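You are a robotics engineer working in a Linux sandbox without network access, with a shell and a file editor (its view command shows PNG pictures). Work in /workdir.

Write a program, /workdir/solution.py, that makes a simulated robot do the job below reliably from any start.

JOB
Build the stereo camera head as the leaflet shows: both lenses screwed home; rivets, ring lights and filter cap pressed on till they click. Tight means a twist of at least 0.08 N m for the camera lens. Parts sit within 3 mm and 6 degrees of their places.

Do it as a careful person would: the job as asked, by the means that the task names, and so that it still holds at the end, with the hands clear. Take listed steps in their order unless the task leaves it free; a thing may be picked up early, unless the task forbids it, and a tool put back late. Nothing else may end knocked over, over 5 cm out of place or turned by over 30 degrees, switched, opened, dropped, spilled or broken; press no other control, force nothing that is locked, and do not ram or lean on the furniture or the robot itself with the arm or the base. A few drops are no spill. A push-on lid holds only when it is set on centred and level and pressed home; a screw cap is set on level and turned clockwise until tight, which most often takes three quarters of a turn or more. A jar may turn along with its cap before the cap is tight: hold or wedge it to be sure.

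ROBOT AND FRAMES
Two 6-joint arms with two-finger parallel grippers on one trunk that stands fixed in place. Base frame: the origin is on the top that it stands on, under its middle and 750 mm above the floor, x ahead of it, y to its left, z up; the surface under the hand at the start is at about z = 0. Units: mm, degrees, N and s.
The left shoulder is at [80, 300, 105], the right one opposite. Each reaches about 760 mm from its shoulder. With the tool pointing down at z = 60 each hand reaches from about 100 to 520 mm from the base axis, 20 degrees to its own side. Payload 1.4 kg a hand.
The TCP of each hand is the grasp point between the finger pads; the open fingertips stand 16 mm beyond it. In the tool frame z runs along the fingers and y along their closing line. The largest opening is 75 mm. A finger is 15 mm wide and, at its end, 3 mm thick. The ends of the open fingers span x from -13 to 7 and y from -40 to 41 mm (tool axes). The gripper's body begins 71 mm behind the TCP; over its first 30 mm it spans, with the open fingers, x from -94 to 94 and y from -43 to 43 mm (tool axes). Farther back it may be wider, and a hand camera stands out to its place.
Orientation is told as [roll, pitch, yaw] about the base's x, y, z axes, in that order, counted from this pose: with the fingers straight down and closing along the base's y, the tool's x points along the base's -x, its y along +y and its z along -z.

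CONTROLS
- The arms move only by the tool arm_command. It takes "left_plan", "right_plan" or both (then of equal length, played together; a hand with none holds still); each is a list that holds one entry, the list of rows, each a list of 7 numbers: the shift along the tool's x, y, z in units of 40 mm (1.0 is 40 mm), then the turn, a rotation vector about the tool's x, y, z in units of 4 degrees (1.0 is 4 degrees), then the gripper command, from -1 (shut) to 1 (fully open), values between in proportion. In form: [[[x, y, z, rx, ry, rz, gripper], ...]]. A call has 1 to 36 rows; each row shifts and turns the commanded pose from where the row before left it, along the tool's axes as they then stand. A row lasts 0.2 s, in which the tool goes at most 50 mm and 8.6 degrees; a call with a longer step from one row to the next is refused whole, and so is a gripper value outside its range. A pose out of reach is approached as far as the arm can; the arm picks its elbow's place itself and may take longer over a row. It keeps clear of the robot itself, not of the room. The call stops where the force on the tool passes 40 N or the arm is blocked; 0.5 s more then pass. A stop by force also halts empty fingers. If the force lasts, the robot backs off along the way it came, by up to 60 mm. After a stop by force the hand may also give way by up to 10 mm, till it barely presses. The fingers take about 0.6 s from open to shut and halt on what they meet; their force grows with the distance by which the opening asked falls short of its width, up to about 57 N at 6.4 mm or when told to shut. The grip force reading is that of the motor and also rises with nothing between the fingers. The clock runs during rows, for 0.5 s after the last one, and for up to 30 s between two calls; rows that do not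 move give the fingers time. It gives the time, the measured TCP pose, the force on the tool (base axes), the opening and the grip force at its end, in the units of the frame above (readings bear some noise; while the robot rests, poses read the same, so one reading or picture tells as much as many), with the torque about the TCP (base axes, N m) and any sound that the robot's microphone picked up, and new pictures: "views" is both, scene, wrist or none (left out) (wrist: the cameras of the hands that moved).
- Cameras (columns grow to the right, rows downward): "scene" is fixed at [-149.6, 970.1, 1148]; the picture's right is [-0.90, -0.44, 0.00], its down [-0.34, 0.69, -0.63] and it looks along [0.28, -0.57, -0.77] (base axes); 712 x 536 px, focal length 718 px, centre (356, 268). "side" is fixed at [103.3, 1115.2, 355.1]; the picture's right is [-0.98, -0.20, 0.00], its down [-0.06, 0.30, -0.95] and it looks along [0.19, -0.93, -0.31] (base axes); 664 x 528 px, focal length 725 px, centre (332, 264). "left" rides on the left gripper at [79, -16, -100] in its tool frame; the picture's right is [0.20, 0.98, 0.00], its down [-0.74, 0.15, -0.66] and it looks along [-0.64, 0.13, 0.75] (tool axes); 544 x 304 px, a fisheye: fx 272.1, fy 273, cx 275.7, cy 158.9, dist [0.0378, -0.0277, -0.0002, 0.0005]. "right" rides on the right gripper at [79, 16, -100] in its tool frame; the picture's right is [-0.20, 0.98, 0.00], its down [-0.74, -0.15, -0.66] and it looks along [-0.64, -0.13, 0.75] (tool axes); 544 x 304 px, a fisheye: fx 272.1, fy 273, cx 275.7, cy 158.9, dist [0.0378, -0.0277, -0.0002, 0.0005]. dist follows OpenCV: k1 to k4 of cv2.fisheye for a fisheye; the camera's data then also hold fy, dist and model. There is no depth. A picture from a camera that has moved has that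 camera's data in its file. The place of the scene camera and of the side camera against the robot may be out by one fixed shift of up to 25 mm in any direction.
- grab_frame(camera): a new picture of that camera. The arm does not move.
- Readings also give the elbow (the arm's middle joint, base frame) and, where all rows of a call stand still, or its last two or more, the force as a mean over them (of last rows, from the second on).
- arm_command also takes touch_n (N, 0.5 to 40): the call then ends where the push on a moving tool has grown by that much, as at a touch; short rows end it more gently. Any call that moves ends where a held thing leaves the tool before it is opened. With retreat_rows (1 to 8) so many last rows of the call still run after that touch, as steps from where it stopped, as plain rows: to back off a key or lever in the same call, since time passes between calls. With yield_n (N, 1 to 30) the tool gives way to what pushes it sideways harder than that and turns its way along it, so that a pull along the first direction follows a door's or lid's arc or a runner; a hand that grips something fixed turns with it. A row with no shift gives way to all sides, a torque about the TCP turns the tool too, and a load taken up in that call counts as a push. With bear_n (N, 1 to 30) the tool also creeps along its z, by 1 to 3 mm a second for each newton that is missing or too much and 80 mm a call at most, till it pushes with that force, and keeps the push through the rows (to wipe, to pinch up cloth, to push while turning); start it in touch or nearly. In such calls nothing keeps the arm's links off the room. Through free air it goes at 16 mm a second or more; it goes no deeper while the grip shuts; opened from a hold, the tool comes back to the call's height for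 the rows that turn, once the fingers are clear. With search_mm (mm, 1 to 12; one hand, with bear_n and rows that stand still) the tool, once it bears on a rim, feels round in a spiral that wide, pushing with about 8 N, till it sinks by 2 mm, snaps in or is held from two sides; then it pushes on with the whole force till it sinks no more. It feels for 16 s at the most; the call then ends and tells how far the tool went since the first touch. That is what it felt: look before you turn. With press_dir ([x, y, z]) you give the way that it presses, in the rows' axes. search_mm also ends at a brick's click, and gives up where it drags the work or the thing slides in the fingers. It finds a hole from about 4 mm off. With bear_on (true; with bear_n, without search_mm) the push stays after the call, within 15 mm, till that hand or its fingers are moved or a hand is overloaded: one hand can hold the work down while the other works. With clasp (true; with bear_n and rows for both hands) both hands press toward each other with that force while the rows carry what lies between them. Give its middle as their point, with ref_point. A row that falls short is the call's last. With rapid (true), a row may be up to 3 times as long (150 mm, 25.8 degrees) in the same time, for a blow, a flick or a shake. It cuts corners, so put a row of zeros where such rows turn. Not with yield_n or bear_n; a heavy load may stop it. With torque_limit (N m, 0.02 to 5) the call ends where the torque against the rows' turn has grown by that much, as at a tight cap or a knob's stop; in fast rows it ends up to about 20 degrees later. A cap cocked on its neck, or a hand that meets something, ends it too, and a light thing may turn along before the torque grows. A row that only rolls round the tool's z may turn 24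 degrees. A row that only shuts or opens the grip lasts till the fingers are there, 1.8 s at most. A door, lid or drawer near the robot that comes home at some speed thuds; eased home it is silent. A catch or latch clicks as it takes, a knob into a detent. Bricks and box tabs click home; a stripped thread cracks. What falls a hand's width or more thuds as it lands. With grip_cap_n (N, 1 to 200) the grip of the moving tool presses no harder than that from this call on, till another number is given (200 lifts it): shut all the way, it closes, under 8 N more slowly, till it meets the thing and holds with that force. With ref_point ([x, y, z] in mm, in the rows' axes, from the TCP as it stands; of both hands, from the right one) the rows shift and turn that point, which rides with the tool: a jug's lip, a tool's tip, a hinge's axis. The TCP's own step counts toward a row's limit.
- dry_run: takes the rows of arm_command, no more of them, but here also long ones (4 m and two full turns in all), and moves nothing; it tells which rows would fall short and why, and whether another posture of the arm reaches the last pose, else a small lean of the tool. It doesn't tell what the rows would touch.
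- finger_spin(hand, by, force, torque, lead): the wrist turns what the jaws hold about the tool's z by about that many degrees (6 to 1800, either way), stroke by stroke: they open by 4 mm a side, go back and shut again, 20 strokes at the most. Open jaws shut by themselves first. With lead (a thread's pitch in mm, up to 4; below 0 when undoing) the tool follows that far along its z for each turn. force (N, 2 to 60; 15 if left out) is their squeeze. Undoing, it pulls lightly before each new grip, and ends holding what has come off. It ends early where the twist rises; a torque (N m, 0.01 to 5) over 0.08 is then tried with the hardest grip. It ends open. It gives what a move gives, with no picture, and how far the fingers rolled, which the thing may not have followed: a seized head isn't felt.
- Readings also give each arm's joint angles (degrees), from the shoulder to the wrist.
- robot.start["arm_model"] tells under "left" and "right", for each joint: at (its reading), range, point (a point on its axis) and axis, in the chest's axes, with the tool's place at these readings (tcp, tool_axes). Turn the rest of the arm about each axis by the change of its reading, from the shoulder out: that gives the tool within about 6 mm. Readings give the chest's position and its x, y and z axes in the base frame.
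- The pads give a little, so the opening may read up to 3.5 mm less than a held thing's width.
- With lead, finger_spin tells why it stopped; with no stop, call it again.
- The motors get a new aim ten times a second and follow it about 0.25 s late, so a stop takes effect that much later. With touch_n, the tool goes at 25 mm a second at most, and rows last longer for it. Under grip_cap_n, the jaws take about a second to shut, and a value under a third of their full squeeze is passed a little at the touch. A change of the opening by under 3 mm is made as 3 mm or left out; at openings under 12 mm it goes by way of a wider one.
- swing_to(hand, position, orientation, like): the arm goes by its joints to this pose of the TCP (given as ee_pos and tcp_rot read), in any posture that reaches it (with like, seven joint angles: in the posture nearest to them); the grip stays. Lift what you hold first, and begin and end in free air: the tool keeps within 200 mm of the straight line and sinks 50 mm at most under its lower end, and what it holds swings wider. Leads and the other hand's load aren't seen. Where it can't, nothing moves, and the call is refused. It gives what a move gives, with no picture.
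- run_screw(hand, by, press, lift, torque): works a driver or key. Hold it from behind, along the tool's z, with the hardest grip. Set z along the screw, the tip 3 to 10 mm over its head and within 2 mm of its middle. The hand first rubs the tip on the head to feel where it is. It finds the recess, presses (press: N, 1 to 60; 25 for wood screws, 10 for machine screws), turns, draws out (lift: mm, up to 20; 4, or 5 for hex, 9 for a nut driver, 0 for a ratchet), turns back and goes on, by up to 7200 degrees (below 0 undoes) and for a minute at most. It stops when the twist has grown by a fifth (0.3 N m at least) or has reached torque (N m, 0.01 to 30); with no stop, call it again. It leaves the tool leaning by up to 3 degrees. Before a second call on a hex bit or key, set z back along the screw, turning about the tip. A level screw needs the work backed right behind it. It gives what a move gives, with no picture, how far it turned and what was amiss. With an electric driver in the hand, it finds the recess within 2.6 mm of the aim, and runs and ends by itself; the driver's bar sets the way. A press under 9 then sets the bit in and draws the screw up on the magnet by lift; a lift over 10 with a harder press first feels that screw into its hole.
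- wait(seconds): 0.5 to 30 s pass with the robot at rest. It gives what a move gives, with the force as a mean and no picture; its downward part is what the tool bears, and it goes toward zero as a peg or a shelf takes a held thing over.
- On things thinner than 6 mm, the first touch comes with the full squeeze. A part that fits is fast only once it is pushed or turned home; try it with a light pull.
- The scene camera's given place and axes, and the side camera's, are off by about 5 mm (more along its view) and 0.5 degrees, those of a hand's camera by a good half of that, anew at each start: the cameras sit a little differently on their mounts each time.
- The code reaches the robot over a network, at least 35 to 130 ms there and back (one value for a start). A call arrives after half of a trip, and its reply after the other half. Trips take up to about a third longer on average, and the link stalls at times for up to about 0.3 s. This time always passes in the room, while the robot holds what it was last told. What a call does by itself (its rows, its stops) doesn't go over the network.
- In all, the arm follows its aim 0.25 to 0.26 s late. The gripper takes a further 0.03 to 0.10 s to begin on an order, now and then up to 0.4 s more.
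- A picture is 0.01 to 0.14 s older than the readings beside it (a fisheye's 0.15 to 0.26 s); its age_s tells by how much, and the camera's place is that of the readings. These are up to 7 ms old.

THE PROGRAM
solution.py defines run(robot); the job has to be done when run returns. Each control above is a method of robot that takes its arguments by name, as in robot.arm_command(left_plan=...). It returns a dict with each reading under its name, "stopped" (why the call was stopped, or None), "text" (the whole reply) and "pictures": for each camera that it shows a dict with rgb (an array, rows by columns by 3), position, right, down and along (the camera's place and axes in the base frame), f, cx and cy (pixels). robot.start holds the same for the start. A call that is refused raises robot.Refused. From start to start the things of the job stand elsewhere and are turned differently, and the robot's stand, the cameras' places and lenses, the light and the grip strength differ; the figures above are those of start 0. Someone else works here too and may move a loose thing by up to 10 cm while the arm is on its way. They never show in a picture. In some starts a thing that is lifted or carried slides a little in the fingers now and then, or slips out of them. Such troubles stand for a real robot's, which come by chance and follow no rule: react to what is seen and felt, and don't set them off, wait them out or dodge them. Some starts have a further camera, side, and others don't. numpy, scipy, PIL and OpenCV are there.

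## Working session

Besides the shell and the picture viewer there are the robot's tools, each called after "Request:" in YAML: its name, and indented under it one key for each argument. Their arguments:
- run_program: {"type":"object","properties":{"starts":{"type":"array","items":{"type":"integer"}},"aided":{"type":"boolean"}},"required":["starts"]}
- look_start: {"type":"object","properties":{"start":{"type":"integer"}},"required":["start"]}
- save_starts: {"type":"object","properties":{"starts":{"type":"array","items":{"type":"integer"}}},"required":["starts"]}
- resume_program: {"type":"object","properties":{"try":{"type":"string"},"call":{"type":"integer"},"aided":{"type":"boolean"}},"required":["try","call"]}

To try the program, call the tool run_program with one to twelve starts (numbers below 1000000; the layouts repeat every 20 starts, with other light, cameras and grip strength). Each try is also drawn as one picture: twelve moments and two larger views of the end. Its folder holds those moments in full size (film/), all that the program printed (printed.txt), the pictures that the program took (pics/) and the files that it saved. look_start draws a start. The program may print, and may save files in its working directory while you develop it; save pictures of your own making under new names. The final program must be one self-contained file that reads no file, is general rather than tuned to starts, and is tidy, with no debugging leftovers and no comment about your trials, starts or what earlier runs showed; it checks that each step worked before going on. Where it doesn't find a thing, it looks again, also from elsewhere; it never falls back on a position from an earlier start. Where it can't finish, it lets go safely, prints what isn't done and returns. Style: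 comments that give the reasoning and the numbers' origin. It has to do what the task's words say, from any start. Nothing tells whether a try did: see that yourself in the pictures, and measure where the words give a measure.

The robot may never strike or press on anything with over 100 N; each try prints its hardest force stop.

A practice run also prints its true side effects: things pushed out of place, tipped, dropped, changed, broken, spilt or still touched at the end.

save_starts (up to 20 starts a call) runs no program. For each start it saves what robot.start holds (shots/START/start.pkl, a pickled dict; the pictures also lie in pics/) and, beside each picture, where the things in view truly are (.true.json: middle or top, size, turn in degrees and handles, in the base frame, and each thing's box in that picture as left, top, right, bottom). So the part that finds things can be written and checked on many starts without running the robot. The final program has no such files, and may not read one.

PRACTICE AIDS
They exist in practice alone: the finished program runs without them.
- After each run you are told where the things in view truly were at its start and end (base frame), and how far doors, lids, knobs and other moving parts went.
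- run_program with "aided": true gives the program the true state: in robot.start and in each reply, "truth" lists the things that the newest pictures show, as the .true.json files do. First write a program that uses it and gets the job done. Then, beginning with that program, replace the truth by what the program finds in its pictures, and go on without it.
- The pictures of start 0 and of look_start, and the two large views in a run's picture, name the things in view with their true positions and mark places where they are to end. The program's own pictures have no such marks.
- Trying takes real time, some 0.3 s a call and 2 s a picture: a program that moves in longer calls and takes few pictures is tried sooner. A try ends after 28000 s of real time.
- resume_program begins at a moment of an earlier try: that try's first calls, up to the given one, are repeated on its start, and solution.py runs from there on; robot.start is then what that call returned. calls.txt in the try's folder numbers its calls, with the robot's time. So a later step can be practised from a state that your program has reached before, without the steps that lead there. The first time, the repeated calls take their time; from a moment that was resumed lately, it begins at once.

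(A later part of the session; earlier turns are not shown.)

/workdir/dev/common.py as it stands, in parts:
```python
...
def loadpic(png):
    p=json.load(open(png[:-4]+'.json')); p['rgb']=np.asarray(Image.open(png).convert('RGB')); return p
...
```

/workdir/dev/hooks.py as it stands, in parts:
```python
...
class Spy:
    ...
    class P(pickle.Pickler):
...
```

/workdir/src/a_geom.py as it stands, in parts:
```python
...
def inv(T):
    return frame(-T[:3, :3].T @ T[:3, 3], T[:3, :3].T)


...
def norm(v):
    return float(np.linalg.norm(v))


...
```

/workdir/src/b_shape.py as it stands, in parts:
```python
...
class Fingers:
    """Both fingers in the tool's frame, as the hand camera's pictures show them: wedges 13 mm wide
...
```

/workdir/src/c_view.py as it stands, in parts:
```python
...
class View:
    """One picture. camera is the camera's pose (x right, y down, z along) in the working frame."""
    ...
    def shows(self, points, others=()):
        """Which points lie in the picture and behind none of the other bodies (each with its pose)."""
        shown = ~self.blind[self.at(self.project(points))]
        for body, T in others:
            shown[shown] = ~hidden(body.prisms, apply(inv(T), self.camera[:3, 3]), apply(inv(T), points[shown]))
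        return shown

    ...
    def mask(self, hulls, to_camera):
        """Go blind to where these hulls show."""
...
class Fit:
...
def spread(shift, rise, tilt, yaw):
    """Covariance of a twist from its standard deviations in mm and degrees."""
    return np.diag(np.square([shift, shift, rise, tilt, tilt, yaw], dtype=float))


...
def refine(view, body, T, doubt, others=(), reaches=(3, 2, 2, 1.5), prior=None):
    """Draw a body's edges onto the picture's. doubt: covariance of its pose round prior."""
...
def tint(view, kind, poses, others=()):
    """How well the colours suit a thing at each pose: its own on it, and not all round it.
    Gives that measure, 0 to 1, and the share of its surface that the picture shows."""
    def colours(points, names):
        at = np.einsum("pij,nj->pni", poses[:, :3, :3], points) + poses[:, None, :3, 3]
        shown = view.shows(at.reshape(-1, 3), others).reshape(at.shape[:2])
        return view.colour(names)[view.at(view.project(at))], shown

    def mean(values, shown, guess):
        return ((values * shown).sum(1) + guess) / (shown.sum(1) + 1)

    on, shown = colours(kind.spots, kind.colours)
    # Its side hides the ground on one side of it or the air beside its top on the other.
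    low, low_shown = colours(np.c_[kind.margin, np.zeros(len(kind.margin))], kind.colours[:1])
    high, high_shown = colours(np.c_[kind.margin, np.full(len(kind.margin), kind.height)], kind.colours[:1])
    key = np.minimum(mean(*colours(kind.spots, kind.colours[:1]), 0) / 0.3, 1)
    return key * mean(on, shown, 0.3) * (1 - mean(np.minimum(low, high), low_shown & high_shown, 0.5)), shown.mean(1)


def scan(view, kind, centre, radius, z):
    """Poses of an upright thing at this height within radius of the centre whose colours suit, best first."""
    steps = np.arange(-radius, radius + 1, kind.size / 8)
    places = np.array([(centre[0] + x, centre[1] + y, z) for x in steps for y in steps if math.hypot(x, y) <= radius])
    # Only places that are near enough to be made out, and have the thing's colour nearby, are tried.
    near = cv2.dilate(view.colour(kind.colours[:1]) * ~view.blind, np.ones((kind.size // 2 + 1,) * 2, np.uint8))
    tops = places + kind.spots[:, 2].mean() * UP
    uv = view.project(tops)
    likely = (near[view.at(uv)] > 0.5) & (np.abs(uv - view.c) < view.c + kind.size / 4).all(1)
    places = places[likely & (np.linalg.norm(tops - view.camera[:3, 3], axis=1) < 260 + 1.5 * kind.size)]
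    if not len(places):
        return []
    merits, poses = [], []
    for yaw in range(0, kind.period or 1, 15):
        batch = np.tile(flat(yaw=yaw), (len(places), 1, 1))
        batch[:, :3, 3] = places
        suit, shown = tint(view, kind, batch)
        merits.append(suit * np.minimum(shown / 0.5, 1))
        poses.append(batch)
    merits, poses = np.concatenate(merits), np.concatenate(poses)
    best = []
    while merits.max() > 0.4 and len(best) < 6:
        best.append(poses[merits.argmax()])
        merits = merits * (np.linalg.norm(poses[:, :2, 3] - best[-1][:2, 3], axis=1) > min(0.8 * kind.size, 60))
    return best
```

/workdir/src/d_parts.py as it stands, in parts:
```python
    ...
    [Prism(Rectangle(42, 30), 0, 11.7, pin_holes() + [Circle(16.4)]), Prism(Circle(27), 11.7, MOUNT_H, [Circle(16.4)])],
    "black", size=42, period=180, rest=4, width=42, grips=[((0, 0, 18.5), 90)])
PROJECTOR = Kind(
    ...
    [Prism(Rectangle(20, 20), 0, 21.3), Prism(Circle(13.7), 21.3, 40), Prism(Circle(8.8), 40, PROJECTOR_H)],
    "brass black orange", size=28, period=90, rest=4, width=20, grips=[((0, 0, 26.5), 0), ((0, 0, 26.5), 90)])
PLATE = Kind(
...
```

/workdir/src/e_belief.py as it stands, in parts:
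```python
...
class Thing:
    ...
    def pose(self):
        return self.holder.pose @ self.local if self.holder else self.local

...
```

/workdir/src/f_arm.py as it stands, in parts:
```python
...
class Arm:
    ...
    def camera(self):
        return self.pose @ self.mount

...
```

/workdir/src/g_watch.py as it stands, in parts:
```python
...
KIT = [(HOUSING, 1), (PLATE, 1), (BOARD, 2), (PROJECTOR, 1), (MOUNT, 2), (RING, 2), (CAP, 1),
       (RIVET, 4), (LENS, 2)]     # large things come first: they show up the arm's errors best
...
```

```bash
cd /workdir; cat src/i_job.py dev/hooks.py dev/x3.py
```

```text
# ---------------------------------------------------------------------------------------------
# The job.
# ---------------------------------------------------------------------------------------------

HOVER = 2.0         # a part waits this far over its hole while its aim is checked
TRIES = 5           # for each step
FACE_Z = WALL_Z + PLATE_T
MOUNT_TOP = STANDOFF_Z + BOARD_T + MOUNT_H
LENS_Z = MOUNT_TOP - 12
CAP_Z = FLOOR_Z + PROJECTOR_H - 12
RING_Z = MOUNT_TOP


class Step:
    """A part and its place. seat() gives its pose in the housing when home; entry is how far over
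    that it first meets its pins or hole, and within how well it must be aimed there."""

    def __init__(self, name, kind, seat, entry, within, finish=None):
        self.name, self.kind, self.seat, self.entry, self.within, self.finish = name, kind, seat, entry, within, finish
        self.part, self.turned, self.done = None, np.eye(4), False


class Job(Hands):
    def __init__(self, robot):
        super().__init__(robot)

        def at(x, z):
            return lambda: flat(x, 0, z)

        def on(step, z):
            return lambda: flat(*step.part.local[:2, 3], z)

        def plate_seat():   # the mounts' barrels, which have play on their pins, locate it
            a, b = (step.part.local[:2, 3] for step in mounts)
            return flat(*(a + b) / 2, WALL_Z, math.degrees(math.atan2(a[1] - b[1], a[0] - b[0])))

        def rivet_seat(x, y):   # between the housing's hole and the plate's
            def seat():
                holes = apply(self.plate.local, [(*c, 0) for c in CORNERS])[:, :2]
                return flat(*(min(holes, key=lambda h: norm(h - [x, y])) + [x, y]) / 2, FACE_Z - SHANK)
            return seat

        ends = (LENS_X, -LENS_X)
        boards = [Step("sensor board", BOARD, at(x, STANDOFF_Z), PIN_Z - STANDOFF_Z, 0.5) for x in ends]
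        mounts = [Step("lens mount", MOUNT, at(x, STANDOFF_Z + BOARD_T), PIN_Z - STANDOFF_Z - BOARD_T, 0.45) for x in ends]
        projector = Step("dot projector", PROJECTOR, at(0, FLOOR_Z), SOCKET_Z - FLOOR_Z, 0.4)
        plate = Step("face plate", PLATE, plate_seat, FLOOR_Z + 40 - WALL_Z, 0.4)
        rivets = [Step("rivet", RIVET, rivet_seat(*c), SHANK, 0.35, self.press) for c in CORNERS]
        lenses = [Step("lens", LENS, on(mount, LENS_Z), MOUNT_TOP - LENS_Z, 0.4, self.screw) for mount in mounts]
        cap = Step("filter cap", CAP, on(projector, CAP_Z), FLOOR_Z + 40 - CAP_Z, 0.4, self.press)
        rings = [Step("ring light", RING, on(lens, RING_Z), LENS_Z + LENS_H - RING_Z, 0.45, self.press) for lens in lenses]
        self.steps = [*boards, *mounts, projector, plate, *rivets, *lenses, cap, *rings]

    def fitted(self):
        return [step.part for step in self.steps if step.done]

    def loose(self, kind):
        return [t for t in self.all(kind) if t not in self.fitted()]

    # -- getting ready

    def look_round(self):
        for arm in self.arms:
            for T in self.lookouts(arm)[2:6]:
                arm.travel(T)
                if arm.find_mount():
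                    break
            arm.park()
        for arm in self.arms:
            self.survey(arm, self.lookouts(arm)[:6], lambda: False, [kind for kind, _ in KIT])

    def strain(self, T):
        """How far the arms must reach for a housing at T; the one with the rivets also works 40 mm higher."""
        corners = apply(T, [(*c, 0) for c in CORNERS])[:, :2]
        rivets = [t for t in self.loose(RIVET) + self.loose(RING) if t.known]
        high = self.arm_for(rivets[0]) if rivets else None
        return max(np.linalg.norm(corners - arm.base, axis=1).max() - 40 * (arm is not high) for arm in self.arms)

    def place_housing(self):
        """Carry it, by a wall and just off the table, to where both arms reach all of it."""
        housing = self.housing
        if not housing.known:
            self.find(housing)
        start = housing.pose
        places = [flat(x, y, 0, yaw_of(start) + a) for x in range(150, 281, 10) for y in range(-90, 91, 10)
                  for a in range(-90, 90, 15)]
        goal = self.free_place(housing, places, lambda T: self.strain(T) + 0.1 * abs(wrap(yaw_of(T) - yaw_of(start))))
        log('housing goal', goal[:2, 3], yaw_of(goal), self.strain(goal), 'from', start[:2, 3], yaw_of(start), self.strain(start))  # DEV
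        if self.strain(start) < self.strain(goal) + 15 and start[0, 3] > goal[0, 3] - 15:
            return
        arm = self.arm_for(housing)
        grasp = self.best_grasp(arm, housing, lambda g: self.awkward(arm, goal @ g, housing, 12) + self.reach_cost(arm, goal @ g)
                                + 1000 * (abs(wrap(yaw_of(start @ g) - arm.bearing(start @ g)) - wrap(yaw_of(goal @ g) - arm.bearing(goal @ g))) > 180))
        self.pick(arm, housing, grasp)
        self.lift(arm, 18)
        # It turns in the second half of the way, when it is well away from the leaflet.
        halfway = frame((start[:3, 3] + goal[:3, 3]) / 2, start[:3, :3])
        for T in (halfway, goal):
            housing.home = T
            arm.move(raised(T, 18) @ inv(housing.local), 60)
            self.check_hold(arm, self.observe(arm, housing))
        arm.move(raised(goal, 1) @ inv(housing.local), 20, free=False)
        self.set_down(arm, goal)
        self.watch(arm, housing)
        log('housing at', gap(goal, housing.pose))  # DEV

    def clear_plate(self):
        """If the face plate lies on or over the parts that go in before it, lay it on the table."""
        plate = self.plate
        if not plate.known:
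            self.find(plate)
        under = [t for kind in (BOARD, MOUNT, PROJECTOR) for t in self.loose(kind)]
        if all(t.known and outline_gap(plate.pose, PLATE.half, apply(t.pose, t.kind.margin @ np.eye(2, 3))) > 3 for t in under):
            return
        if plate.pose[2, 3] < 2:
            return
        arm = self.arm_for(plate)
        grasp = self.best_grasp(arm, plate)
        side = np.sign(arm.base[1])
        places = [flat(x, side * y, 0, yaw) for x in range(180, 301, 15) for y in range(100, 361, 15) for yaw in range(0, 360, 30)]
        goal = self.free_place(plate, places, lambda T: abs(wrap(yaw_of(T @ grasp) - arm.bearing(T @ grasp))) / 3
                               + abs(norm((T @ grasp)[:2, 3] - arm.base) - 250) / 3
                               + 3 * max(50 - outline_gap(self.housing.pose, HOUSING.half, apply(T, PLATE.spots)), 0))
        log('plate goal', goal[:2, 3], yaw_of(goal))  # DEV
        self.pick(arm, plate, grasp)
        self.lift(arm, 35)
        arm.travel(raised(goal, 25) @ inv(plate.local))
        plate.home = goal
        self.check_hold(arm, self.observe(arm, plate))
        self.set_down(arm, goal)
        self.watch(arm, plate)

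    # -- fitting a part

    def seat(self, step):
        return self.housing.pose @ step.seat() @ step.turned

    def review(self, arm):
        """Look at the housing, at what is in it, and at the held part."""
        seen = self.observe(arm, *[t for t in (self.housing, arm.held, *self.fitted()) if t])
        if self.housing not in seen:
            raise Setback("the housing isn't where it was")
        if arm.held:
            self.check_hold(arm, seen)

    def choose_turn(self, arm, step):
        """Of the seat's turns that look alike, take the one that suits the hand best."""
        def cost(turned):
            T = self.housing.pose @ step.seat() @ turned @ inv(step.part.local)
            return self.awkward(arm, T, step.part, step.kind.width + 10) + self.reach_cost(arm, raised(T, step.entry + HOVER))
        step.turned = min((flat(yaw=a) for a in range(0, 360, step.kind.period or 15)), key=cost)
        log('seat cost', cost(step.turned), yaw_of(self.seat(step) @ inv(step.part.local)))  # DEV
        if cost(step.turned) >= 1000:
            raise Setback(f"the {step.name}'s place is out of reach")

    def height(self, step):
        return gap(self.seat(step), step.part.pose)[2]

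    def enter(self, arm, step, offset):
        """Line the part up HOVER over its entry and dip it in with the shoulder alone: one moving
        joint keeps its line, six don't. Tells whether it went in."""
        part = step.part
        for _ in range(6):
            dip = (lever(part.pose[:3, 3] - arm.pose[:3, 3]) @ arm.chain.forward(arm.q)[1])[:3, 1]
            goal = moved(self.seat(step), np.r_[step.entry * UP + HOVER * dip / dip[2] + offset, 0, 0, 0])
            arm.settle(goal @ inv(part.local), part.local[:3, 3], step.within, 3)
            self.review(arm)
            miss = gap(raised(self.seat(step), step.entry), part.pose)
            aside = miss[:2] - offset[:2] - miss[2] * dip[:2] / dip[2]
            log('hover', aside, miss)  # DEV
            if norm(aside) < step.within and 0.5 < miss[2] < 3.5:
                break
        q = arm.q.copy()
        arm.play([q - np.eye(6)[1] * k * (miss[2] + 3.5) / dip[2] / 4 for k in range(1, 5)], free=False)
        log('dipped', gap(raised(self.seat(step), step.entry), part.pose), arm.reply[arm.side + '_mean force'])  # DEV
        return self.height(step) < step.entry - 1.2

    def lower(self, arm, step):
        arm.move(raised(self.seat(step), -1.5) @ inv(step.part.local), 12, free=False)
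        log('lowered', gap(self.seat(step), step.part.pose), arm.reply[arm.side + '_mean force'], arm.reply[arm.side + '_ft_torque'])  # DEV
        self.belief.loosen(self.housing, spread(0.5, 0, 0, 0.3))
        self.belief.loosen(step.part, spread(0.3, 0.5, 1, 0.5))
        self.review(arm)
        log('seen   ', gap(self.seat(step), step.part.pose))  # DEV

    def bear(self, arm, step, newtons):
        """Push straight down, with the joints aimed at the part's axis at its present height."""
        T = raised(self.seat(step), self.height(step)) @ inv(step.part.local)
        arm.play([arm.joints(T, arm.q)] * 4, free=False, force=-newtons * UP)
        log('bear', newtons, gap(self.seat(step), step.part.pose), arm.reply[arm.side + '_mean force'])  # DEV

    def press(self, arm, step):
        arm.sounds = ""
        for newtons in (5, 10, 15, 20, 25, 30, 35):
            self.bear(arm, step, newtons)
            if "click" in arm.sounds:
                break
        self.belief.loosen(step.part, spread(0.3, 1, 1, 0.01))
        self.review(arm)
        log('pressed', gap(self.seat(step), step.part.pose))  # DEV

    def screw(self, arm, step):
        raise NotImplementedError

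    def fit(self, step):
        if not self.housing.known:
            self.place_housing()
        parts = self.loose(step.kind)
        # A part that went astray in an earlier try comes first: it may be in the way.
        part = step.part = step.part or min(parts, key=lambda t: (not t.known, t.pose[0, 3]))
        if not part.known:
            self.find(part)
        arm = self.arm_for(part) if part.home is None else part.arm
        part.arm = arm
        self.pick(arm, part, self.best_grasp(arm, part))
        self.lift(arm, 30)
        log('in hand', inv(part.local)[:3, 3], tilt_of(part.pose))  # DEV
        self.choose_turn(arm, step)
        arm.travel(raised(self.seat(step), step.entry + 18) @ inv(part.local))
        self.review(arm)
        checkpoint(self, 'over')  # DEV
        self.insert(arm, step)

    def insert(self, arm, step):
        part = step.part
        for k in range(7):
            # The pictures may be off by a few tenths of a mm, so later tries go round the aim.
            if self.enter(arm, step, 0.5 * (k > 1) * turn((0, 0, 144 * k))[:, 0]):
                break
        else:
            raise Setback(f"the {step.name} won't go in")
        self.lower(arm, step)
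        if step.finish:
            step.finish(arm, step)
        else:
            for newtons in (4, 8):
                if self.height(step) > 1.5:
                    self.bear(arm, step, newtons)
        self.let_go(arm, self.housing, self.seat(step))
        seen = self.observe(arm, self.housing, *self.fitted(), part)
        miss = gap(step.seat() @ step.turned, part.local)
        log('PLACED', step.name, part in seen, miss)  # DEV
        if part not in seen or norm(miss[:3]) > 2.5 or norm(miss[3:5]) > 4:
            raise Setback(f"the {step.name} doesn't sit right")
        step.done = True

    def recover(self):
        """After a setback: put back what a hand still holds, and get clear."""
        for arm in self.arms:
            part = arm.held
            if part and self.holding(arm):
                if part.kind is not HOUSING:
                    arm.travel(raised(part.home, 25) @ inv(part.local))
                self.set_down(arm, part.home)
            elif part:
                arm.held, arm.force = None, np.zeros(3)
                self.lose(part)
            if not arm.parked:
                arm.play(arm.rise(), free=False)

    def attempt(self, action, *arguments):
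        for left in reversed(range(TRIES)):
            try:
                return action(*arguments)
            except Setback as why:
                log('SETBACK', why)  # DEV
                self.recover()
                if not left:
                    raise

    def prepare(self):
        self.attempt(self.look_round)
        self.attempt(self.place_housing)
        self.attempt(self.clear_plate)

    def assemble(self):
        for step in self.steps:
            if not step.done:
                checkpoint(self, 'before')  # DEV
                self.attempt(self.fit, step)
        for arm in self.arms:
            arm.park()


import pickle, time, io, sys, traceback, os
np.set_printoptions(precision=2,suppress=True,linewidth=200)
_LOG=open('log.txt','w'); _S=dict(calls=0,clock=0,pic=0)
def log(*a):
    print('%4d %5.0f'%(_S['calls'],_S['clock']),*[('%.2f'%x if isinstance(x,float) else x) for x in a],file=_LOG,flush=True)
class Spy:
    def __init__(s,robot): s._r=robot; s.start=robot.start; s.Refused=robot.Refused
    def __getattr__(s,name):
        f=getattr(s._r,name)
        def call(**kw):
            try: r=f(**kw)
            finally: _S['calls']+=1
            _S['clock']=r.get('clock',_S['clock'])
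            extra=[l for l in r['text'].split('\n') if l and not l.startswith(('left_','right_','clock','chest','left joints','right joints','taken','picture'))]
            if name!='grab_frame' and (extra or r.get('stopped')): log('  !!',name,r.get('stopped') or '','|'.join(extra)[:400])
            return r
        return call
def snap(job,arm,view,things):
    view.camera=arm.camera; s=2
    im=cv2.resize((255*(view.rgb[:270]/255)**0.65).astype(np.uint8),None,fx=s,fy=s,interpolation=cv2.INTER_CUBIC)
    for t in things:
        p,tg,w=view.outline(t.body,t.pose,[(o.body,o.pose) for o in job.things if o is not t and o.known and norm(o.pose[:3,3]-t.pose[:3,3])<160])
        if len(p):
            u=((view.project(apply(t.pose,p[:,1::2].reshape(-1,3)))+0.5)*s-0.5).round().astype(int); u=u[u[:,1]<im.shape[0]]
            u=u[(u>=0).all(1)&(u[:,0]<im.shape[1])]; im[u[:,1],u[:,0]]=(0,255,0) if t.holder is arm else (255,0,0)
    os.makedirs('o',exist_ok=True); cv2.imwrite('o/%04d.jpg'%_S['calls'],im[...,::-1],[1,92])
    pickle.dump(dict(side=arm.side,camera=view.camera,mount=arm.mount,width=arm.width,things=[(t.kind.name,t.pose,t.holder is arm,t in things) for t in job.things if t.known],white=view.white),open('o/%04d.pkl'%_S['calls'],'wb'))
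def _named():
    return {k:v for k,v in globals().items() if isinstance(v,(type,Kind)) and getattr(v,'__module__',None)==Kind.__module__}
def checkpoint(job,tag):
    names={id(v):k for k,v in _named().items()}; names.update({id(v.body):k+'.body' for k,v in _named().items() if isinstance(v,Kind)})
    class P(pickle.Pickler):
        def persistent_id(s,o): return 'robot' if isinstance(o,Spy) else names.get(id(o))
    d={k:v for k,v in job.__dict__.items() if k!='steps'}
    P(open('o/state_%d.pkl'%_S['calls'],'wb')).dump((d,[(s.part,s.turned,s.done) for s in job.steps],dict(_S))); log('STATE',tag,[s.done for s in job.steps].count(True))
def restore(robot,path):
    class U(pickle.Unpickler):
        def persistent_load(s,k): return robot if k=='robot' else eval(k)
    d,steps,S=U(open(path,'rb')).load(); _S.update(S)
    job=Job.__new__(Job); init=Bench.__init__; Bench.__init__=lambda s,r:s.__dict__.update(d); job.__init__(robot); Bench.__init__=init
    for s,(p,t,dn) in zip(job.steps,steps): s.part,s.turned,s.done=p,t,dn
    return job
def run(robot):
    robot=Spy(robot); job=Job(robot)
    try:
        job.prepare(); job.steps=job.steps[:7]; job.assemble()
    except Exception: log(traceback.format_exc())
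```

View /workdir/start0/pics/000_scene.png

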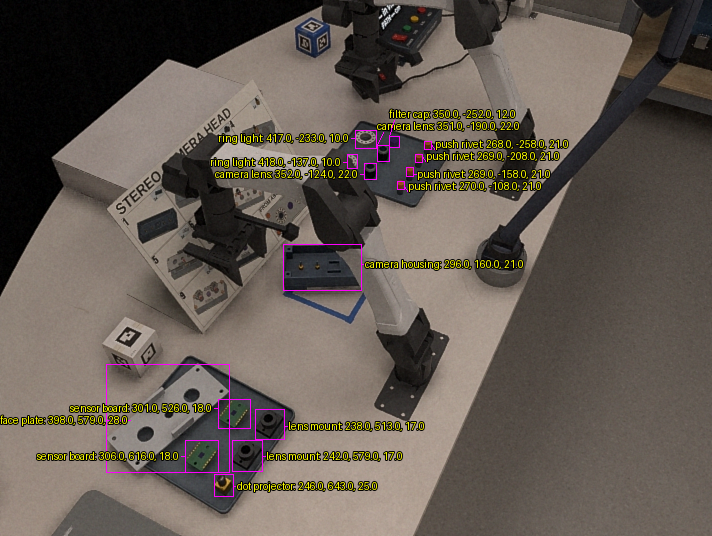

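```bash
cd /workdir; mv src/h_job.py tmp/h_job_old.py; cat dev/common.py; cat dev/d4.py; cat mont.py; python - <<'E'
import json
d=json.load(open('shots/4/pics/000_scene.true.json')) if __import__('os').path.exists('shots/4/pics/000_scene.true.json') else None
print(json.dumps(d)[:3000])
E
ls shots/4 shots/4/pics
```

```text
import glob,json,os,pickle,sys,time
import numpy as np
from PIL import Image
np.set_printoptions(precision=2,suppress=True,linewidth=220)
sys.path.insert(0,'/workdir')
from mont import mont
for _f in sorted(glob.glob('/workdir/src/*.py')): exec(compile(open(_f).read(),_f,'exec'))
def loadpic(png):
    p=json.load(open(png[:-4]+'.json')); p['rgb']=np.asarray(Image.open(png).convert('RGB')); return p
def overlay(view,items,s=3,crop=None,gamma=0.65,pad=25):
    im=(255*(view.rgb/255)**gamma).astype(np.uint8)
    im=cv2.resize(im,None,fx=s,fy=s,interpolation=cv2.INTER_CUBIC); allu=[]
    for it in items:
        body,T=it[:2]; col=it[2] if len(it)>2 else (255,0,0)
        p,t,w=view.outline(body,T,[i[:2] for i in items if i[0] is not body or i[1] is not T])
        if not len(p): continue
        uv,n=view.traces(T,p,t); allu.append(uv.reshape(-1,2))
        for u in uv[:,1::2].reshape(-1,2):
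            x,y=((u+0.5)*s-0.5).round().astype(int); im[y,x]=col
            if s>=3: im[y,min(x+1,im.shape[1]-1)]=col; im[min(y+1,im.shape[0]-1),x]=col
    if crop=='auto' and allu:
        u=np.concatenate(allu); crop=(*np.maximum(u.min(0)-pad,0),*(u.max(0)+pad))
    if crop is not None and crop!='auto':
        c=[int(v*s) for v in crop]; im=im[c[1]:c[3],c[0]:c[2]]
    return np.ascontiguousarray(im)
def mount0(h):
    s=1 if h=='left' else -1
    R=np.c_[[0.203*s,0.979,0],[-0.739,0.153*s,-0.657],[-0.643,0.133*s,0.754]]
    return frame([78.7,-16.2*s,-100],Rotation.from_matrix(R).as_matrix())
def rpose(r,h):
    return frame(r[h+'_ee_pos'],Rotation.from_euler('xyz',r[h+'_tcp_rot'],degrees=True).as_matrix()@FINGERS_DOWN)
def logviews(run,h):
    log=pickle.load(open(f'/workdir/runs/{run}/log.pkl','rb')); E=[e['r'] for e in log if h in e['r'].get('pictures',{})]
    r=[r for r in E if r[h+'_grip_width']>70]
    Ms=[]
    for x in r[:5]:
        v=View(x['pictures'][h],mount0(h)); f=search(v,Fingers(x[h+'_grip_width']),np.eye(4),np.diag(np.square([2.5,2.5,2.5,.3,.3,.3]))); Ms.append((f.share,f.pose))
    M=inv(max(Ms,key=lambda a:a[0])[1])@mount0(h)
    out=[]
    for x in E:
        v=View(x['pictures'][h],rpose(x,h)@M); v.mask(Fingers(x[h+"_grip_width"],0.8).hulls,inv(M)); v.blind[256:]=True; v.r=x; v.M=M; out.append(v)
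    return out,[(round(a,2),gap(np.eye(4),b)) for a,b in Ms]
def camdoubt(view,T,mm=5,deg=2.5):
    # object twist caused by tool error about the TCP
    tcp=(view.camera@inv(view.M))[:3,3]; d=T[:3,3]-tcp
    A=np.eye(6); A[:3,3:]=-np.array([[0,-d[2],d[1]],[d[2],0,-d[0]],[-d[1],d[0],0]])*np.pi/180
    return A@spread(mm,mm,deg,deg)@A.T
def truth(run,name):
    s=int(run.split('start')[1])%20; T={}
    for f in glob.glob(f'/workdir/shots/{s}/pics/*.true.json'):
        for t in json.load(open(f))['things']:
            if t['name']==name: T[tuple(t['centre'])]=flat(*t['centre'][:2],t['foot_top_z'][0],t['yaw'])
    return list(T.values())
def bundle(make,D,free,items,rounds=(3,2,2,1.5),sig=3.0):
    """items: [view,T,doubt,prior,others]"""
    D=dict(D); D0=dict(D)
    for reach in rounds:
        B=make(D); Bp=[make({**D,k:D[k]+1e-3}) for k in free]
        H=np.eye(len(free))/sig**2; g=np.array([D0[k]-D[k] for k in free])/sig**2; shares=[]
        for it in items:
            v,T,doubt,prior,others=it
            f=refine(v,B,T,doubt,others,prior=prior,reaches=(reach,reach)); it[1]=T=f.pose; shares.append(f.share)
            p,t,w=v.outline(B,T,others)
            if len(p)<8: continue
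            uv,n=v.traces(T,p,t); o,s=nearest_steps(v,uv,n,reach)
            Jp=np.einsum('nk,nkj->nj',n.mean(1),pixel_slopes(v,T,p.mean(1))); Jd=[]
            eye=(inv(T)@v.camera)[:3,3]
            for b in Bp:
                p2=b.seen_from(eye)[0]; d=np.linalg.norm(p[:,None,1]-p2[None,:,1],axis=-1); k=d.argmin(1)
                Jd.append(np.where(d.min(1)<0.01,((v.project(apply(T,p2[k]))-uv)*n).sum(-1).mean(1)/1e-3,0))
            Jd=np.array(Jd).T; W=w*s**2/(s**2+16)/0.25/(1+(o/(0.7*reach))**2)**2
            S=np.linalg.inv(doubt); Hpp=Jp.T@(Jp*W[:,None])+S; Hdp=Jd.T@(Jp*W[:,None]); gp=Jp.T@(W*o)+S@gap(T,prior)
            H+=Jd.T@(Jd*W[:,None])-Hdp@np.linalg.solve(Hpp,Hdp.T); g+=Jd.T@(W*o)-Hdp@np.linalg.solve(Hpp,gp)
        d=np.linalg.solve(H,g); sd=np.sqrt(np.diag(np.linalg.inv(H)))
        for k,x in zip(free,d): D[k]+=x
    print(' '.join(f'{k}={D[k]:.2f}({s:.2f})' for k,s in zip(free,sd)),'share %.2f'%np.mean(shares))
    return D
def plots(panels,cols,out='/workdir/tmp/a.png',w=260,h=200):
    """panels: list of (title,[(x,y,colour)])"""
    ims=[]
    for title,sets in panels:
        im=np.full((h,w,3),255,np.uint8); X=np.concatenate([np.ravel(s[0]) for s in sets]); Y=np.concatenate([np.ravel(s[1]) for s in sets])
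        for x,y,c in sets:
            for a,b in zip(np.ravel(x),np.ravel(y)): cv2.circle(im,(int(8+(a-X.min())/(np.ptp(X)+1e-9)*(w-16)),int(h-8-(b-Y.min())/(np.ptp(Y)+1e-9)*(h-30))),2,c,-1)
        cv2.putText(im,'%s x%.1f..%.1f y%.2f..%.2f'%(title,X.min(),X.max(),Y.min(),Y.max()),(3,12),0,0.36,(0,0,0)); im[-1]=im[:,-1]=0; ims.append(im)
    mont(ims,out,cols)
exec(open('/workdir/dev/common.py').read())
V=int(sys.argv[1])
def log(*a):
    if V or a[0] in('FOUND','LOST'): print(*[('%.2f'%x if isinstance(x,float) else x) for x in a])
class Fake:
    def grab_frame(s,camera): return s.r
for s in map(int,sys.argv[2:]):
    R=Fake(); R.start=pickle.load(open(f'shots/{s}/start.pkl','rb')); B=Bench(R); ims=[]
    lg=pickle.load(open(f'/workdir/runs/005_start{s}/log.pkl','rb'))
    for arm in B.arms:
        E=[e['r'] for e in lg if arm.side in e['r'].get('pictures',{}) and e['tag']=='s']
        for k,r in enumerate(E):
            R.r=r; arm.take(r); t0=time.time()
            if k==0: arm.find_mount()
            v=arm.look()
            for t in B.things:
                if t.known and B.sight(arm,v,t) is False: B.lose(t)
            for kind,_ in KIT: B.discover(arm,v,kind,arm.pose[:3,3],260)
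            print('--',s,arm.side,k,'%.1fs'%(time.time()-t0),arm.errors[:7])
            v.camera=arm.camera; ims.append(overlay(v,[(t.body,t.pose) for t in B.things if t.known],1))
    mont(ims,f'tmp/d{s}.png',3)
import sys,glob,os
from PIL import Image,ImageDraw
import numpy as np
def mont(files,out,cols=3,scale=1.0,crop=None,gamma=1.0,rot=False):
    ims=[]
    for f in files:
        im=Image.open(f).convert('RGB') if isinstance(f,str) else Image.fromarray(f)
        if crop: im=im.crop(crop)
        if gamma!=1: im=Image.fromarray((255*(np.asarray(im)/255.)**gamma).astype(np.uint8))
        if rot: im=im.rotate(180)
        im=im.resize((int(im.width*scale),int(im.height*scale)),Image.BICUBIC)
        if isinstance(f,str): ImageDraw.Draw(im).text((3,3),os.path.basename(f)[:-4],fill=(255,255,0))
        ims.append(im)
    w=max(i.width for i in ims);h=max(i.height for i in ims)
    W=Image.new('RGB',(w*cols,h*((len(ims)+cols-1)//cols)))
    for k,im in enumerate(ims): W.paste(im,((k%cols)*w,(k//cols)*h))
    W.save(out)
{"time_s": 0.0, "things": [{"name": "camera housing", "centre": [261.0, 246.0, 21.0], "size": [200.0, 86.0, 42.0], "yaw": 173.0, "tilt": 0, "foot_top_z": [0.0, 42.0], "box": [266, 208, 376, 303]}, {"name": "dot projector", "centre": [235.0, 589.0, 25.0], "size": [20.0, 20.0, 42.0], "yaw": -87.0, "tilt": 0, "foot_top_z": [4.0, 46.0]}, {"name": "face plate", "centre": [390.0, 528.0, 28.0], "size": [200.0, 86.0, 20.0], "yaw": -87.0, "tilt": 0, "foot_top_z": [18.0, 38.0], "box": [224, 116, 317, 181]}, {"name": "sensor board", "centre": [298.0, 569.0, 18.0], "size": [44.0, 36.0, 3.0], "yaw": -87.0, "tilt": 0, "foot_top_z": [16.0, 19.0], "box": [213, 152, 239, 172]}, {"name": "lens mount", "centre": [238.0, 525.0, 17.0], "size": [42.0, 30.0, 26.0], "yaw": -87.0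, "tilt": 0, "foot_top_z": [4.0, 30.0], "box": [206, 179, 231, 201]}, {"name": "sensor board", "centre": [302.0, 479.0, 18.0], "size": [44.0, 36.0, 3.0], "yaw": -87.0, "tilt": 0, "foot_top_z": [16.0, 19.0], "box": [242, 172, 269, 192]}, {"name": "lens mount", "centre": [241.0, 460.0, 17.0], "size": [42.0, 30.0, 26.0], "yaw": -87.0, "tilt": 0, "foot_top_z": [4.0, 30.0], "box": [228, 195, 253, 217]}, {"name": "push rivet", "centre": [261.0, -116.0, 21.0], "size": [15.0, 15.0, 29.0], "yaw": -90.0, "tilt": 0, "foot_top_z": [6.0, 35.0], "box": [473, 366, 483, 377]}, {"name": "push rivet", "centre": [261.0, -166.0, 21.0], "size": [15.0, 15.0, 29.0], "yaw": -90.0, "tilt": 0, "foot_top_z": [6.0, 35.0], "box": [498, 385, 509, 396]}, {"name": "push rivet", "centre": [262.0, -216.0, 21.0], "size": [15.0, 15.0, 29.0], "yaw": -90.0, "tilt": 0, "foot_top_z": [6.0, 35.0], "box": [524, 404, 535, 416]}, {"name": "push rivet", "centre": [262.0, -266.0, 21.0], "size": [15.0, 15.0, 29.0], "yaw": -90.0, "tilt": 0, "foot_top_z": [6.0, 35.0], "box": [550, 424, 562, 436]}, {"name": "camera lens", "centre": [343.0, -131.0, 22.0], "size": [27.0, 27.0, 32.0], "yaw": -90.0, "tilt": 0, "foot_top_z": [6.0, 38.0], "box": [503, 335, 521, 354]}, {"name": "camera lens", "centre": [343.0, -197.0, 22.0], "size": [27.0, 27.0, 32.0], "yaw": -90.0, "tilt": 0, "foot_top_z": [6.0, 38.0], "box": [536, 358, 555, 378]}, {"name": "ring light", "centre": [409.0, -142.0, 10.0], "size": [48.0, 46.0, 12.0], "yaw": -90.0, "tilt": 0, "foot_top_z": [4.0, 16.0], "box": [522, 313, 550, 340]}, {"name": "ring light", "centre": [410.0, -238.0, 10.0], "size": [48.0, 46.0, 12.0], "yaw": -90.0, "tilt": 0, "foot_top_z": [4.0, 16.0], "box": [568, 346, 599, 374]}, {"name": "filter cap", "centre": [344.0, -259.0, 12.0], "size": [23.0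, 23.0, 15.0], "yaw": -90.0, "tilt": 0, "foot_top_z": [4.0, 19.0], "box": [566, 386, 583, 402]}]}
shots/4:
pics
start.pkl

shots/4/pics:
000_left.json
000_left.png
000_left.true.json
000_right.json
000_right.png
000_right.true.json
000_scene.json
000_scene.png
000_scene.true.json
000_side.json
000_side.png
000_side.true.json
```

```bash
cd /workdir; python - <<'E'
import re
p='src/c_view.py'; s=open(p).read()
s=s.replace('''    """How well the colours suit a thing at each pose: its own on it, and not all round it.
    Gives that measure, 0 to 1, and the share of its surface that the picture shows."""''','''    """Three measures, 0 to 1, for a thing at each pose: how well the colours on it suit, how well
    its own colour sets it off from the ground, and the share of its top that the picture shows."""''')
s=s.replace('''    return key * mean(on, shown, 0.3) * (1 - mean(np.minimum(low, high), low_shown & high_shown, 0.5)), shown.mean(1)''','''    return mean(on, shown, 0.3), key * (1 - mean(np.minimum(low, high), low_shown & high_shown, 0.5)), shown.mean(1)''')
s=s.replace('''        suit, shown = tint(view, kind, batch)
        merits.append(suit * np.minimum(shown / 0.5, 1))''','''        suit, apart, shown = tint(view, kind, batch)
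        merits.append(suit * apart * np.minimum(shown / 0.5, 1))''')
open(p,'w').write(s)
E
ls runs/012_start4 runs/012_start4/pics | head -30; ls runs/012_start4/o | wc -l; head -5 runs/012_start4/calls.txt
```

```text
runs/012_start4:
calls.txt
film
film.png
log.txt
o
pics
printed.txt
solution.py

runs/012_start4/pics:
000_left.json
000_left.png
000_right.json
000_right.png
000_scene.json
000_scene.png
000_side.json
000_side.png
005_left.json
005_left.png
011_right.json
011_right.png
015_left.json
015_left.png
018_left.json
018_left.png
020_left.json
020_left.png
023_left.json
96
1 0.8 s arm_command
2 1.6 s swing_to
3 5.2 s arm_command
4 5.3 s grab_frame
5 8.8 s arm_command
```

```bash
cd /workdir; cat > dev/t1.py <<'E'
exec(open('/workdir/dev/common.py').read())
K={k.name:k for k,_ in KIT}
def views(run):
    for f in sorted(glob.glob(f'runs/{run}/o/0*.pkl')):
        d=pickle.load(open(f,'rb')); n=int(os.path.basename(f)[:4])
        g=[x for m in (n,n+1) for x in glob.glob(f'runs/{run}/pics/{m:03d}_{d["side"]}.png')]
        if not g: continue
        v=View(loadpic(g[0]),d['camera']); v.blind[256:]=True; v.mask(Fingers(d['width'],0.8).hulls,inv(d['mount'])); v.white=d['white']
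        yield n,v,d
if __name__=='__main__':
  res={}
  for run in sys.argv[1:]:
    for n,v,d in views(run):
        for name,T,held,_ in d['things']:
            k=K[name]; others=[(K[a].body,P) for a,P,_,_ in d['things'] if P is not T and norm(P[:3,3]-T[:3,3])<160]
            if norm(T[:3,3]-v.camera[:3,3])>260+1.5*k.size: continue
            f=refine(v,k.body,T,spread(.5,.5,.5,.5),others)
            if f.share<0.55 or f.count<10: continue
            a,b,c=tint(v,k,f.pose[None],others); res.setdefault(name,[]).append((a[0],b[0],c[0],f.share,f.count))
  for name,r in res.items():
    r=np.array(r); print(name,len(r)); print('  on',np.percentile(r[:,0],[0,5,25,50]),' apart',np.percentile(r[:,1],[0,5,25,50]),'share',np.percentile(r[:,3],[5,25,50]),'n',np.percentile(r[:,4],[0,5,25,50]))
E
sed -i 's/^    "black", size=42/    "black grey", size=42/; s/"brass black orange"/"brass black grey orange"/' src/d_parts.py; python dev/t1.py 012_start4 012_start7; head -60 runs/012_start7/log.txt | grep -v ' share '
```

```text
sensor board 2
  on [0.54 0.55 0.58 0.62]  apart [0.94 0.94 0.94 0.95] share [0.73 0.75 0.76] n [70.   70.05 70.25 70.5 ]
   4     4 mount 0.83 [-1.36  0.85  2.62 -0.32  0.18  0.1 ]
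   9    11 mount 0.78 [-1.17  0.66 -2.44 -0.03  0.27  0.07]
  12    19 FOUND housing [214.44  99.86  -0.01] 90.63 0.00
  12    19 FOUND face plate [305.   410.67  15.64] 88.68 7.85
  18    30 FOUND sensor board [280.25 556.15  17.83] 90.90 0.80
  18    30 FOUND dot projector [217.63 581.01   4.26] -0.44 0.02
  18    30 FOUND lens mount [218.91 513.58   4.71] 90.39 0.44
  18    30 FOUND lens mount [219.61 446.53   4.45] 90.25 0.30
  20    34 LOST lens mount [219.6  447.09   4.35]
```

```bash
cd /workdir; python - <<'E'
p='dev/t1.py'; s=open(p).read()
s=s.replace('''def views(run):
''','''def views(run):
    calls=[int(l.split()[0]) for l in open(f'runs/{run}/calls.txt') if 'grab_frame' in l]
    pics=sorted((x for x in glob.glob(f'runs/{run}/pics/*.png') if not os.path.basename(x).startswith('000')),key=lambda x:int(os.path.basename(x).split('_')[0]))
    M=dict(zip(calls[-len(pics):],pics))
''').replace('''        g=[x for m in (n,n+1) for x in glob.glob(f'runs/{run}/pics/{m:03d}_{d["side"]}.png')]
''','''        g=[M[n]] if n in M else []
''')
open(p,'w').write(s)
E
python dev/t1.py 012_start4 012_start7
```

```text
housing 58
  on [0.65 0.82 0.88 0.93]  apart [0.75 0.85 0.91 0.94] share [0.66 0.7  0.74] n [ 38.  101.5 387.  514.5]
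lens mount 59
  on [0.65 0.68 0.78 0.91]  apart [0.15 0.25 0.72 0.84] share [0.64 0.74 0.81] n [14.  19.9 32.  49. ]
face plate 66
  on [0.63 0.64 0.84 0.92]  apart [0.79 0.9  0.94 0.94] share [0.71 0.78 0.83] n [ 31.   104.   188.25 231.  ]
sensor board 99
  on [0.22 0.38 0.57 0.77]  apart [0.57 0.94 0.95 0.96] share [0.69 0.73 0.76] n [28.  57.6 72.  94. ]
rivet 15
  on [0.66 0.71 0.83 0.9 ]  apart [0.96 0.96 0.96 0.97] share [0.84 0.88 0.9 ] n [23. 23. 23. 23.]
ring light 6
  on [0.66 0.67 0.68 0.7 ]  apart [0.97 0.97 0.97 0.97] share [0.81 0.82 0.86] n [80.   82.75 91.   91.  ]
filter cap 4
  on [0.91 0.91 0.92 0.93]  apart [0.96 0.96 0.96 0.96] share [0.74 0.83 0.87] n [34. 34. 34. 34.]
lens 6
  on [0.7  0.72 0.76 0.79]  apart [0.38 0.45 0.66 0.68] share [0.64 0.71 0.73] n [44.   44.75 57.5  89.  ]
dot projector 4
  on [0.3  0.33 0.46 0.58]  apart [0.   0.08 0.38 0.7 ] share [0.63 0.67 0.72] n [13.   14.95 22.75 26.  ]
```

```bash
cd /workdir; python - <<'E'
import json,glob
for s in range(20):
    T={}
    for f in glob.glob(f'shots/{s}/pics/*.true.json'):
        for t in json.load(open(f))['things']: T[(t['name'],tuple(t['centre']))]=t
    def g(n): return sorted([(int(k[1][0]),int(k[1][1])) for k in T if k[0]==n],key=lambda a:a[1])
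    h=[t for k,t in T.items() if k[0]=='camera housing'][0]; p=[t for k,t in T.items() if k[0]=='face plate'][0]
    print(s,'H',h['centre'][:2],h['yaw'],'riv',g('push rivet')[::3],'ring',g('ring light'),'mount',g('lens mount'),'plate',p['centre'],p['yaw'],p['tilt'])
E
grep -v ' share ' runs/012_start7/log.txt | grep -E 'goal|cost|PLACED|!!' | cut -c1-200
```

```text
0 H [296.0, 160.0] 28.0 riv [(268, -258), (270, -108)] ring [(417, -233), (418, -137)] mount [(238, 513), (242, 579)] plate [398.0, 579.0, 28.0] 74.0 0
1 H [278.0, 71.0] 62.0 riv [(218, -295), (218, -145)] ring [(366, -268), (366, -172)] mount [(196, 408), (191, 474)] plate [319.0, 447.0, 28.0] -91.0 0
2 H [212.0, 142.0] -136.0 riv [(270, -296), (271, -146)] ring [(418, -269), (419, -173)] mount [(245, 428), (245, 494)] plate [416.0, 570.0, 25.0] -92.0 4
3 H [222.0, 79.0] -159.0 riv [(265, -422), (277, -273)] ring [(415, -407), (422, -311)] mount [(234, 330), (237, 396)] plate [380.0, 388.0, 28.0] 124.0 0
4 H [261.0, 246.0] 173.0 riv [(262, -266), (261, -116)] ring [(410, -238), (409, -142)] mount [(241, 460), (238, 525)] plate [390.0, 528.0, 28.0] -87.0 0
5 H [299.0, 218.0] 42.0 riv [(264, -223), (273, -73)] ring [(414, -204), (419, -109)] mount [(234, 515), (237, 581)] plate [375.0, 669.0, 28.0] 99.0 0
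6 H [248.0, 75.0] 19.0 riv [(263, -300), (271, -150)] ring [(413, -281), (418, -185)] mount [(242, 414), (246, 480)] plate [397.0, 523.0, 26.0] 120.0 4
7 H [223.0, 98.0] 91.0 riv [(265, -305), (265, -155)] ring [(413, -278), (413, -182)] mount [(233, 442), (234, 508)] plate [310.0, 406.0, 24.0] 89.0 7
8 H [262.0, 87.0] 179.0 riv [(275, -398), (265, -248)] ring [(421, -361), (415, -266)] mount [(248, 300), (245, 366)] plate [375.0, 466.0, 24.0] 58.0 7
9 H [244.0, 55.0] -117.0 riv [(265, -405), (265, -255)] ring [(413, -378), (413, -282)] mount [(243, 304), (238, 370)] plate [396.0, 405.0, 28.0] 97.0 0
10 H [267.0, 105.0] -31.0 riv [(260, -332), (260, -182)] ring [(408, -305), (408, -209)] mount [(251, 374), (243, 440)] plate [395.0, 454.0, 28.0] -83.0 0
11 H [278.0, 126.0] -42.0 riv [(268, -290), (260, -140)] ring [(414, -255), (409, -159)] mount [(238, 435), (239, 501)] plate [344.0, 409.0, 25.0] -100.0 7
12 H [226.0, 144.0] 20.0 riv [(267, -263), (271, -113)] ring [(416, -240), (418, -144)] mount [(243, 461), (243, 527)] plate [405.0, 563.0, 27.0] -109.0 4
13 H [306.0, 136.0] 133.0 riv [(264, -319), (266, -169)] ring [(412, -294), (413, -198)] mount [(246, 458), (245, 524)] plate [397.0, 522.0, 28.0] -89.0 0
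14 H [228.0, 288.0] -110.0 riv [(273, -204), (267, -54)] ring [(420, -171), (416, -75)] mount [(245, 528), (245, 594)] plate [332.0, 512.0, 27.0] -92.0 7
15 H [220.0, 179.0] 100.0 riv [(260, -242), (263, -92)] ring [(409, -218), (411, -122)] mount [(236, 500), (235, 566)] plate [409.0, 544.0, 28.0] -79.0 0
16 H [324.0, 115.0] 142.0 riv [(268, -354), (276, -204)] ring [(417, -336), (423, -240)] mount [(237, 389), (237, 455)] plate [369.0, 523.0, 27.0] -135.0 3
17 H [227.0, 214.0] 67.0 riv [(273, -250), (262, -101)] ring [(419, -212), (411, -116)] mount [(240, 464), (242, 530)] plate [343.0, 605.0, 26.0] 79.0 7
18 H [234.0, 87.0] 89.0 riv [(275, -370), (264, -221)] ring [(421, -332), (414, -236)] mount [(243, 395), (242, 461)] plate [354.0, 382.0, 27.0] -76.0 4
19 H [246.0, 139.0] -109.0 riv [(272, -274), (259, -125)] ring [(417, -234), (408, -139)] mount [(254, 465), (243, 530)] plate [331.0, 532.0, 29.0] -85.0 1
  35    63 housing goal [150. -20.] 76.62 387.82 from [212.52 100.5 ] 91.62 524.76
  56    96 plate goal [225. 160.] -30.00
  84   146 seat cost 175.95 -13.88
 101   175 PLACED sensor board True [ 0.11 -0.38  0.26  0.24 -0.08 -0.29]
 136   233 seat cost 174.92 -13.71
 157   270 PLACED sensor board True [-0.12 -0.3   0.37  0.13 -0.04 -0.22]
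 168   286 seat cost 179.00 -13.17
 183   311 PLACED lens mount True [ 0.09 -0.52  0.42  0.09 -0.03  0.58]
 188   324   !! arm_command  left hand out of reach, approached as far as the arm can: row 11 (row 11: the arm would meet the robot's body; short by 11.0 mm and 1.0 degrees)
 191   326   !! arm_command  left hand out of reach, approached as far as the arm can: row 4 (row 4: joint 4 at its end (1 is at the shoulder); short by 12.0 mm and 1.0 degrees)
 194   328   !! arm_command  left hand out of reach, approached as far as the arm can: row 1 (row 1: joint 4 at its end (1 is at the shoulder); short by 33.0 mm and 3.0 degrees)
 197   330   !! arm_command  left hand out of reach, approached as far as the arm can: row 1 (row 1: joint 4 at its end (1 is at the shoulder); short by 32.0 mm and 3.0 degrees)
 200   332   !! arm_command  left hand out of reach, approached as far as the arm can: row 1 (row 1: joint 4 at its end (1 is at the shoulder); short by 32.0 mm and 3.0 degrees)
```

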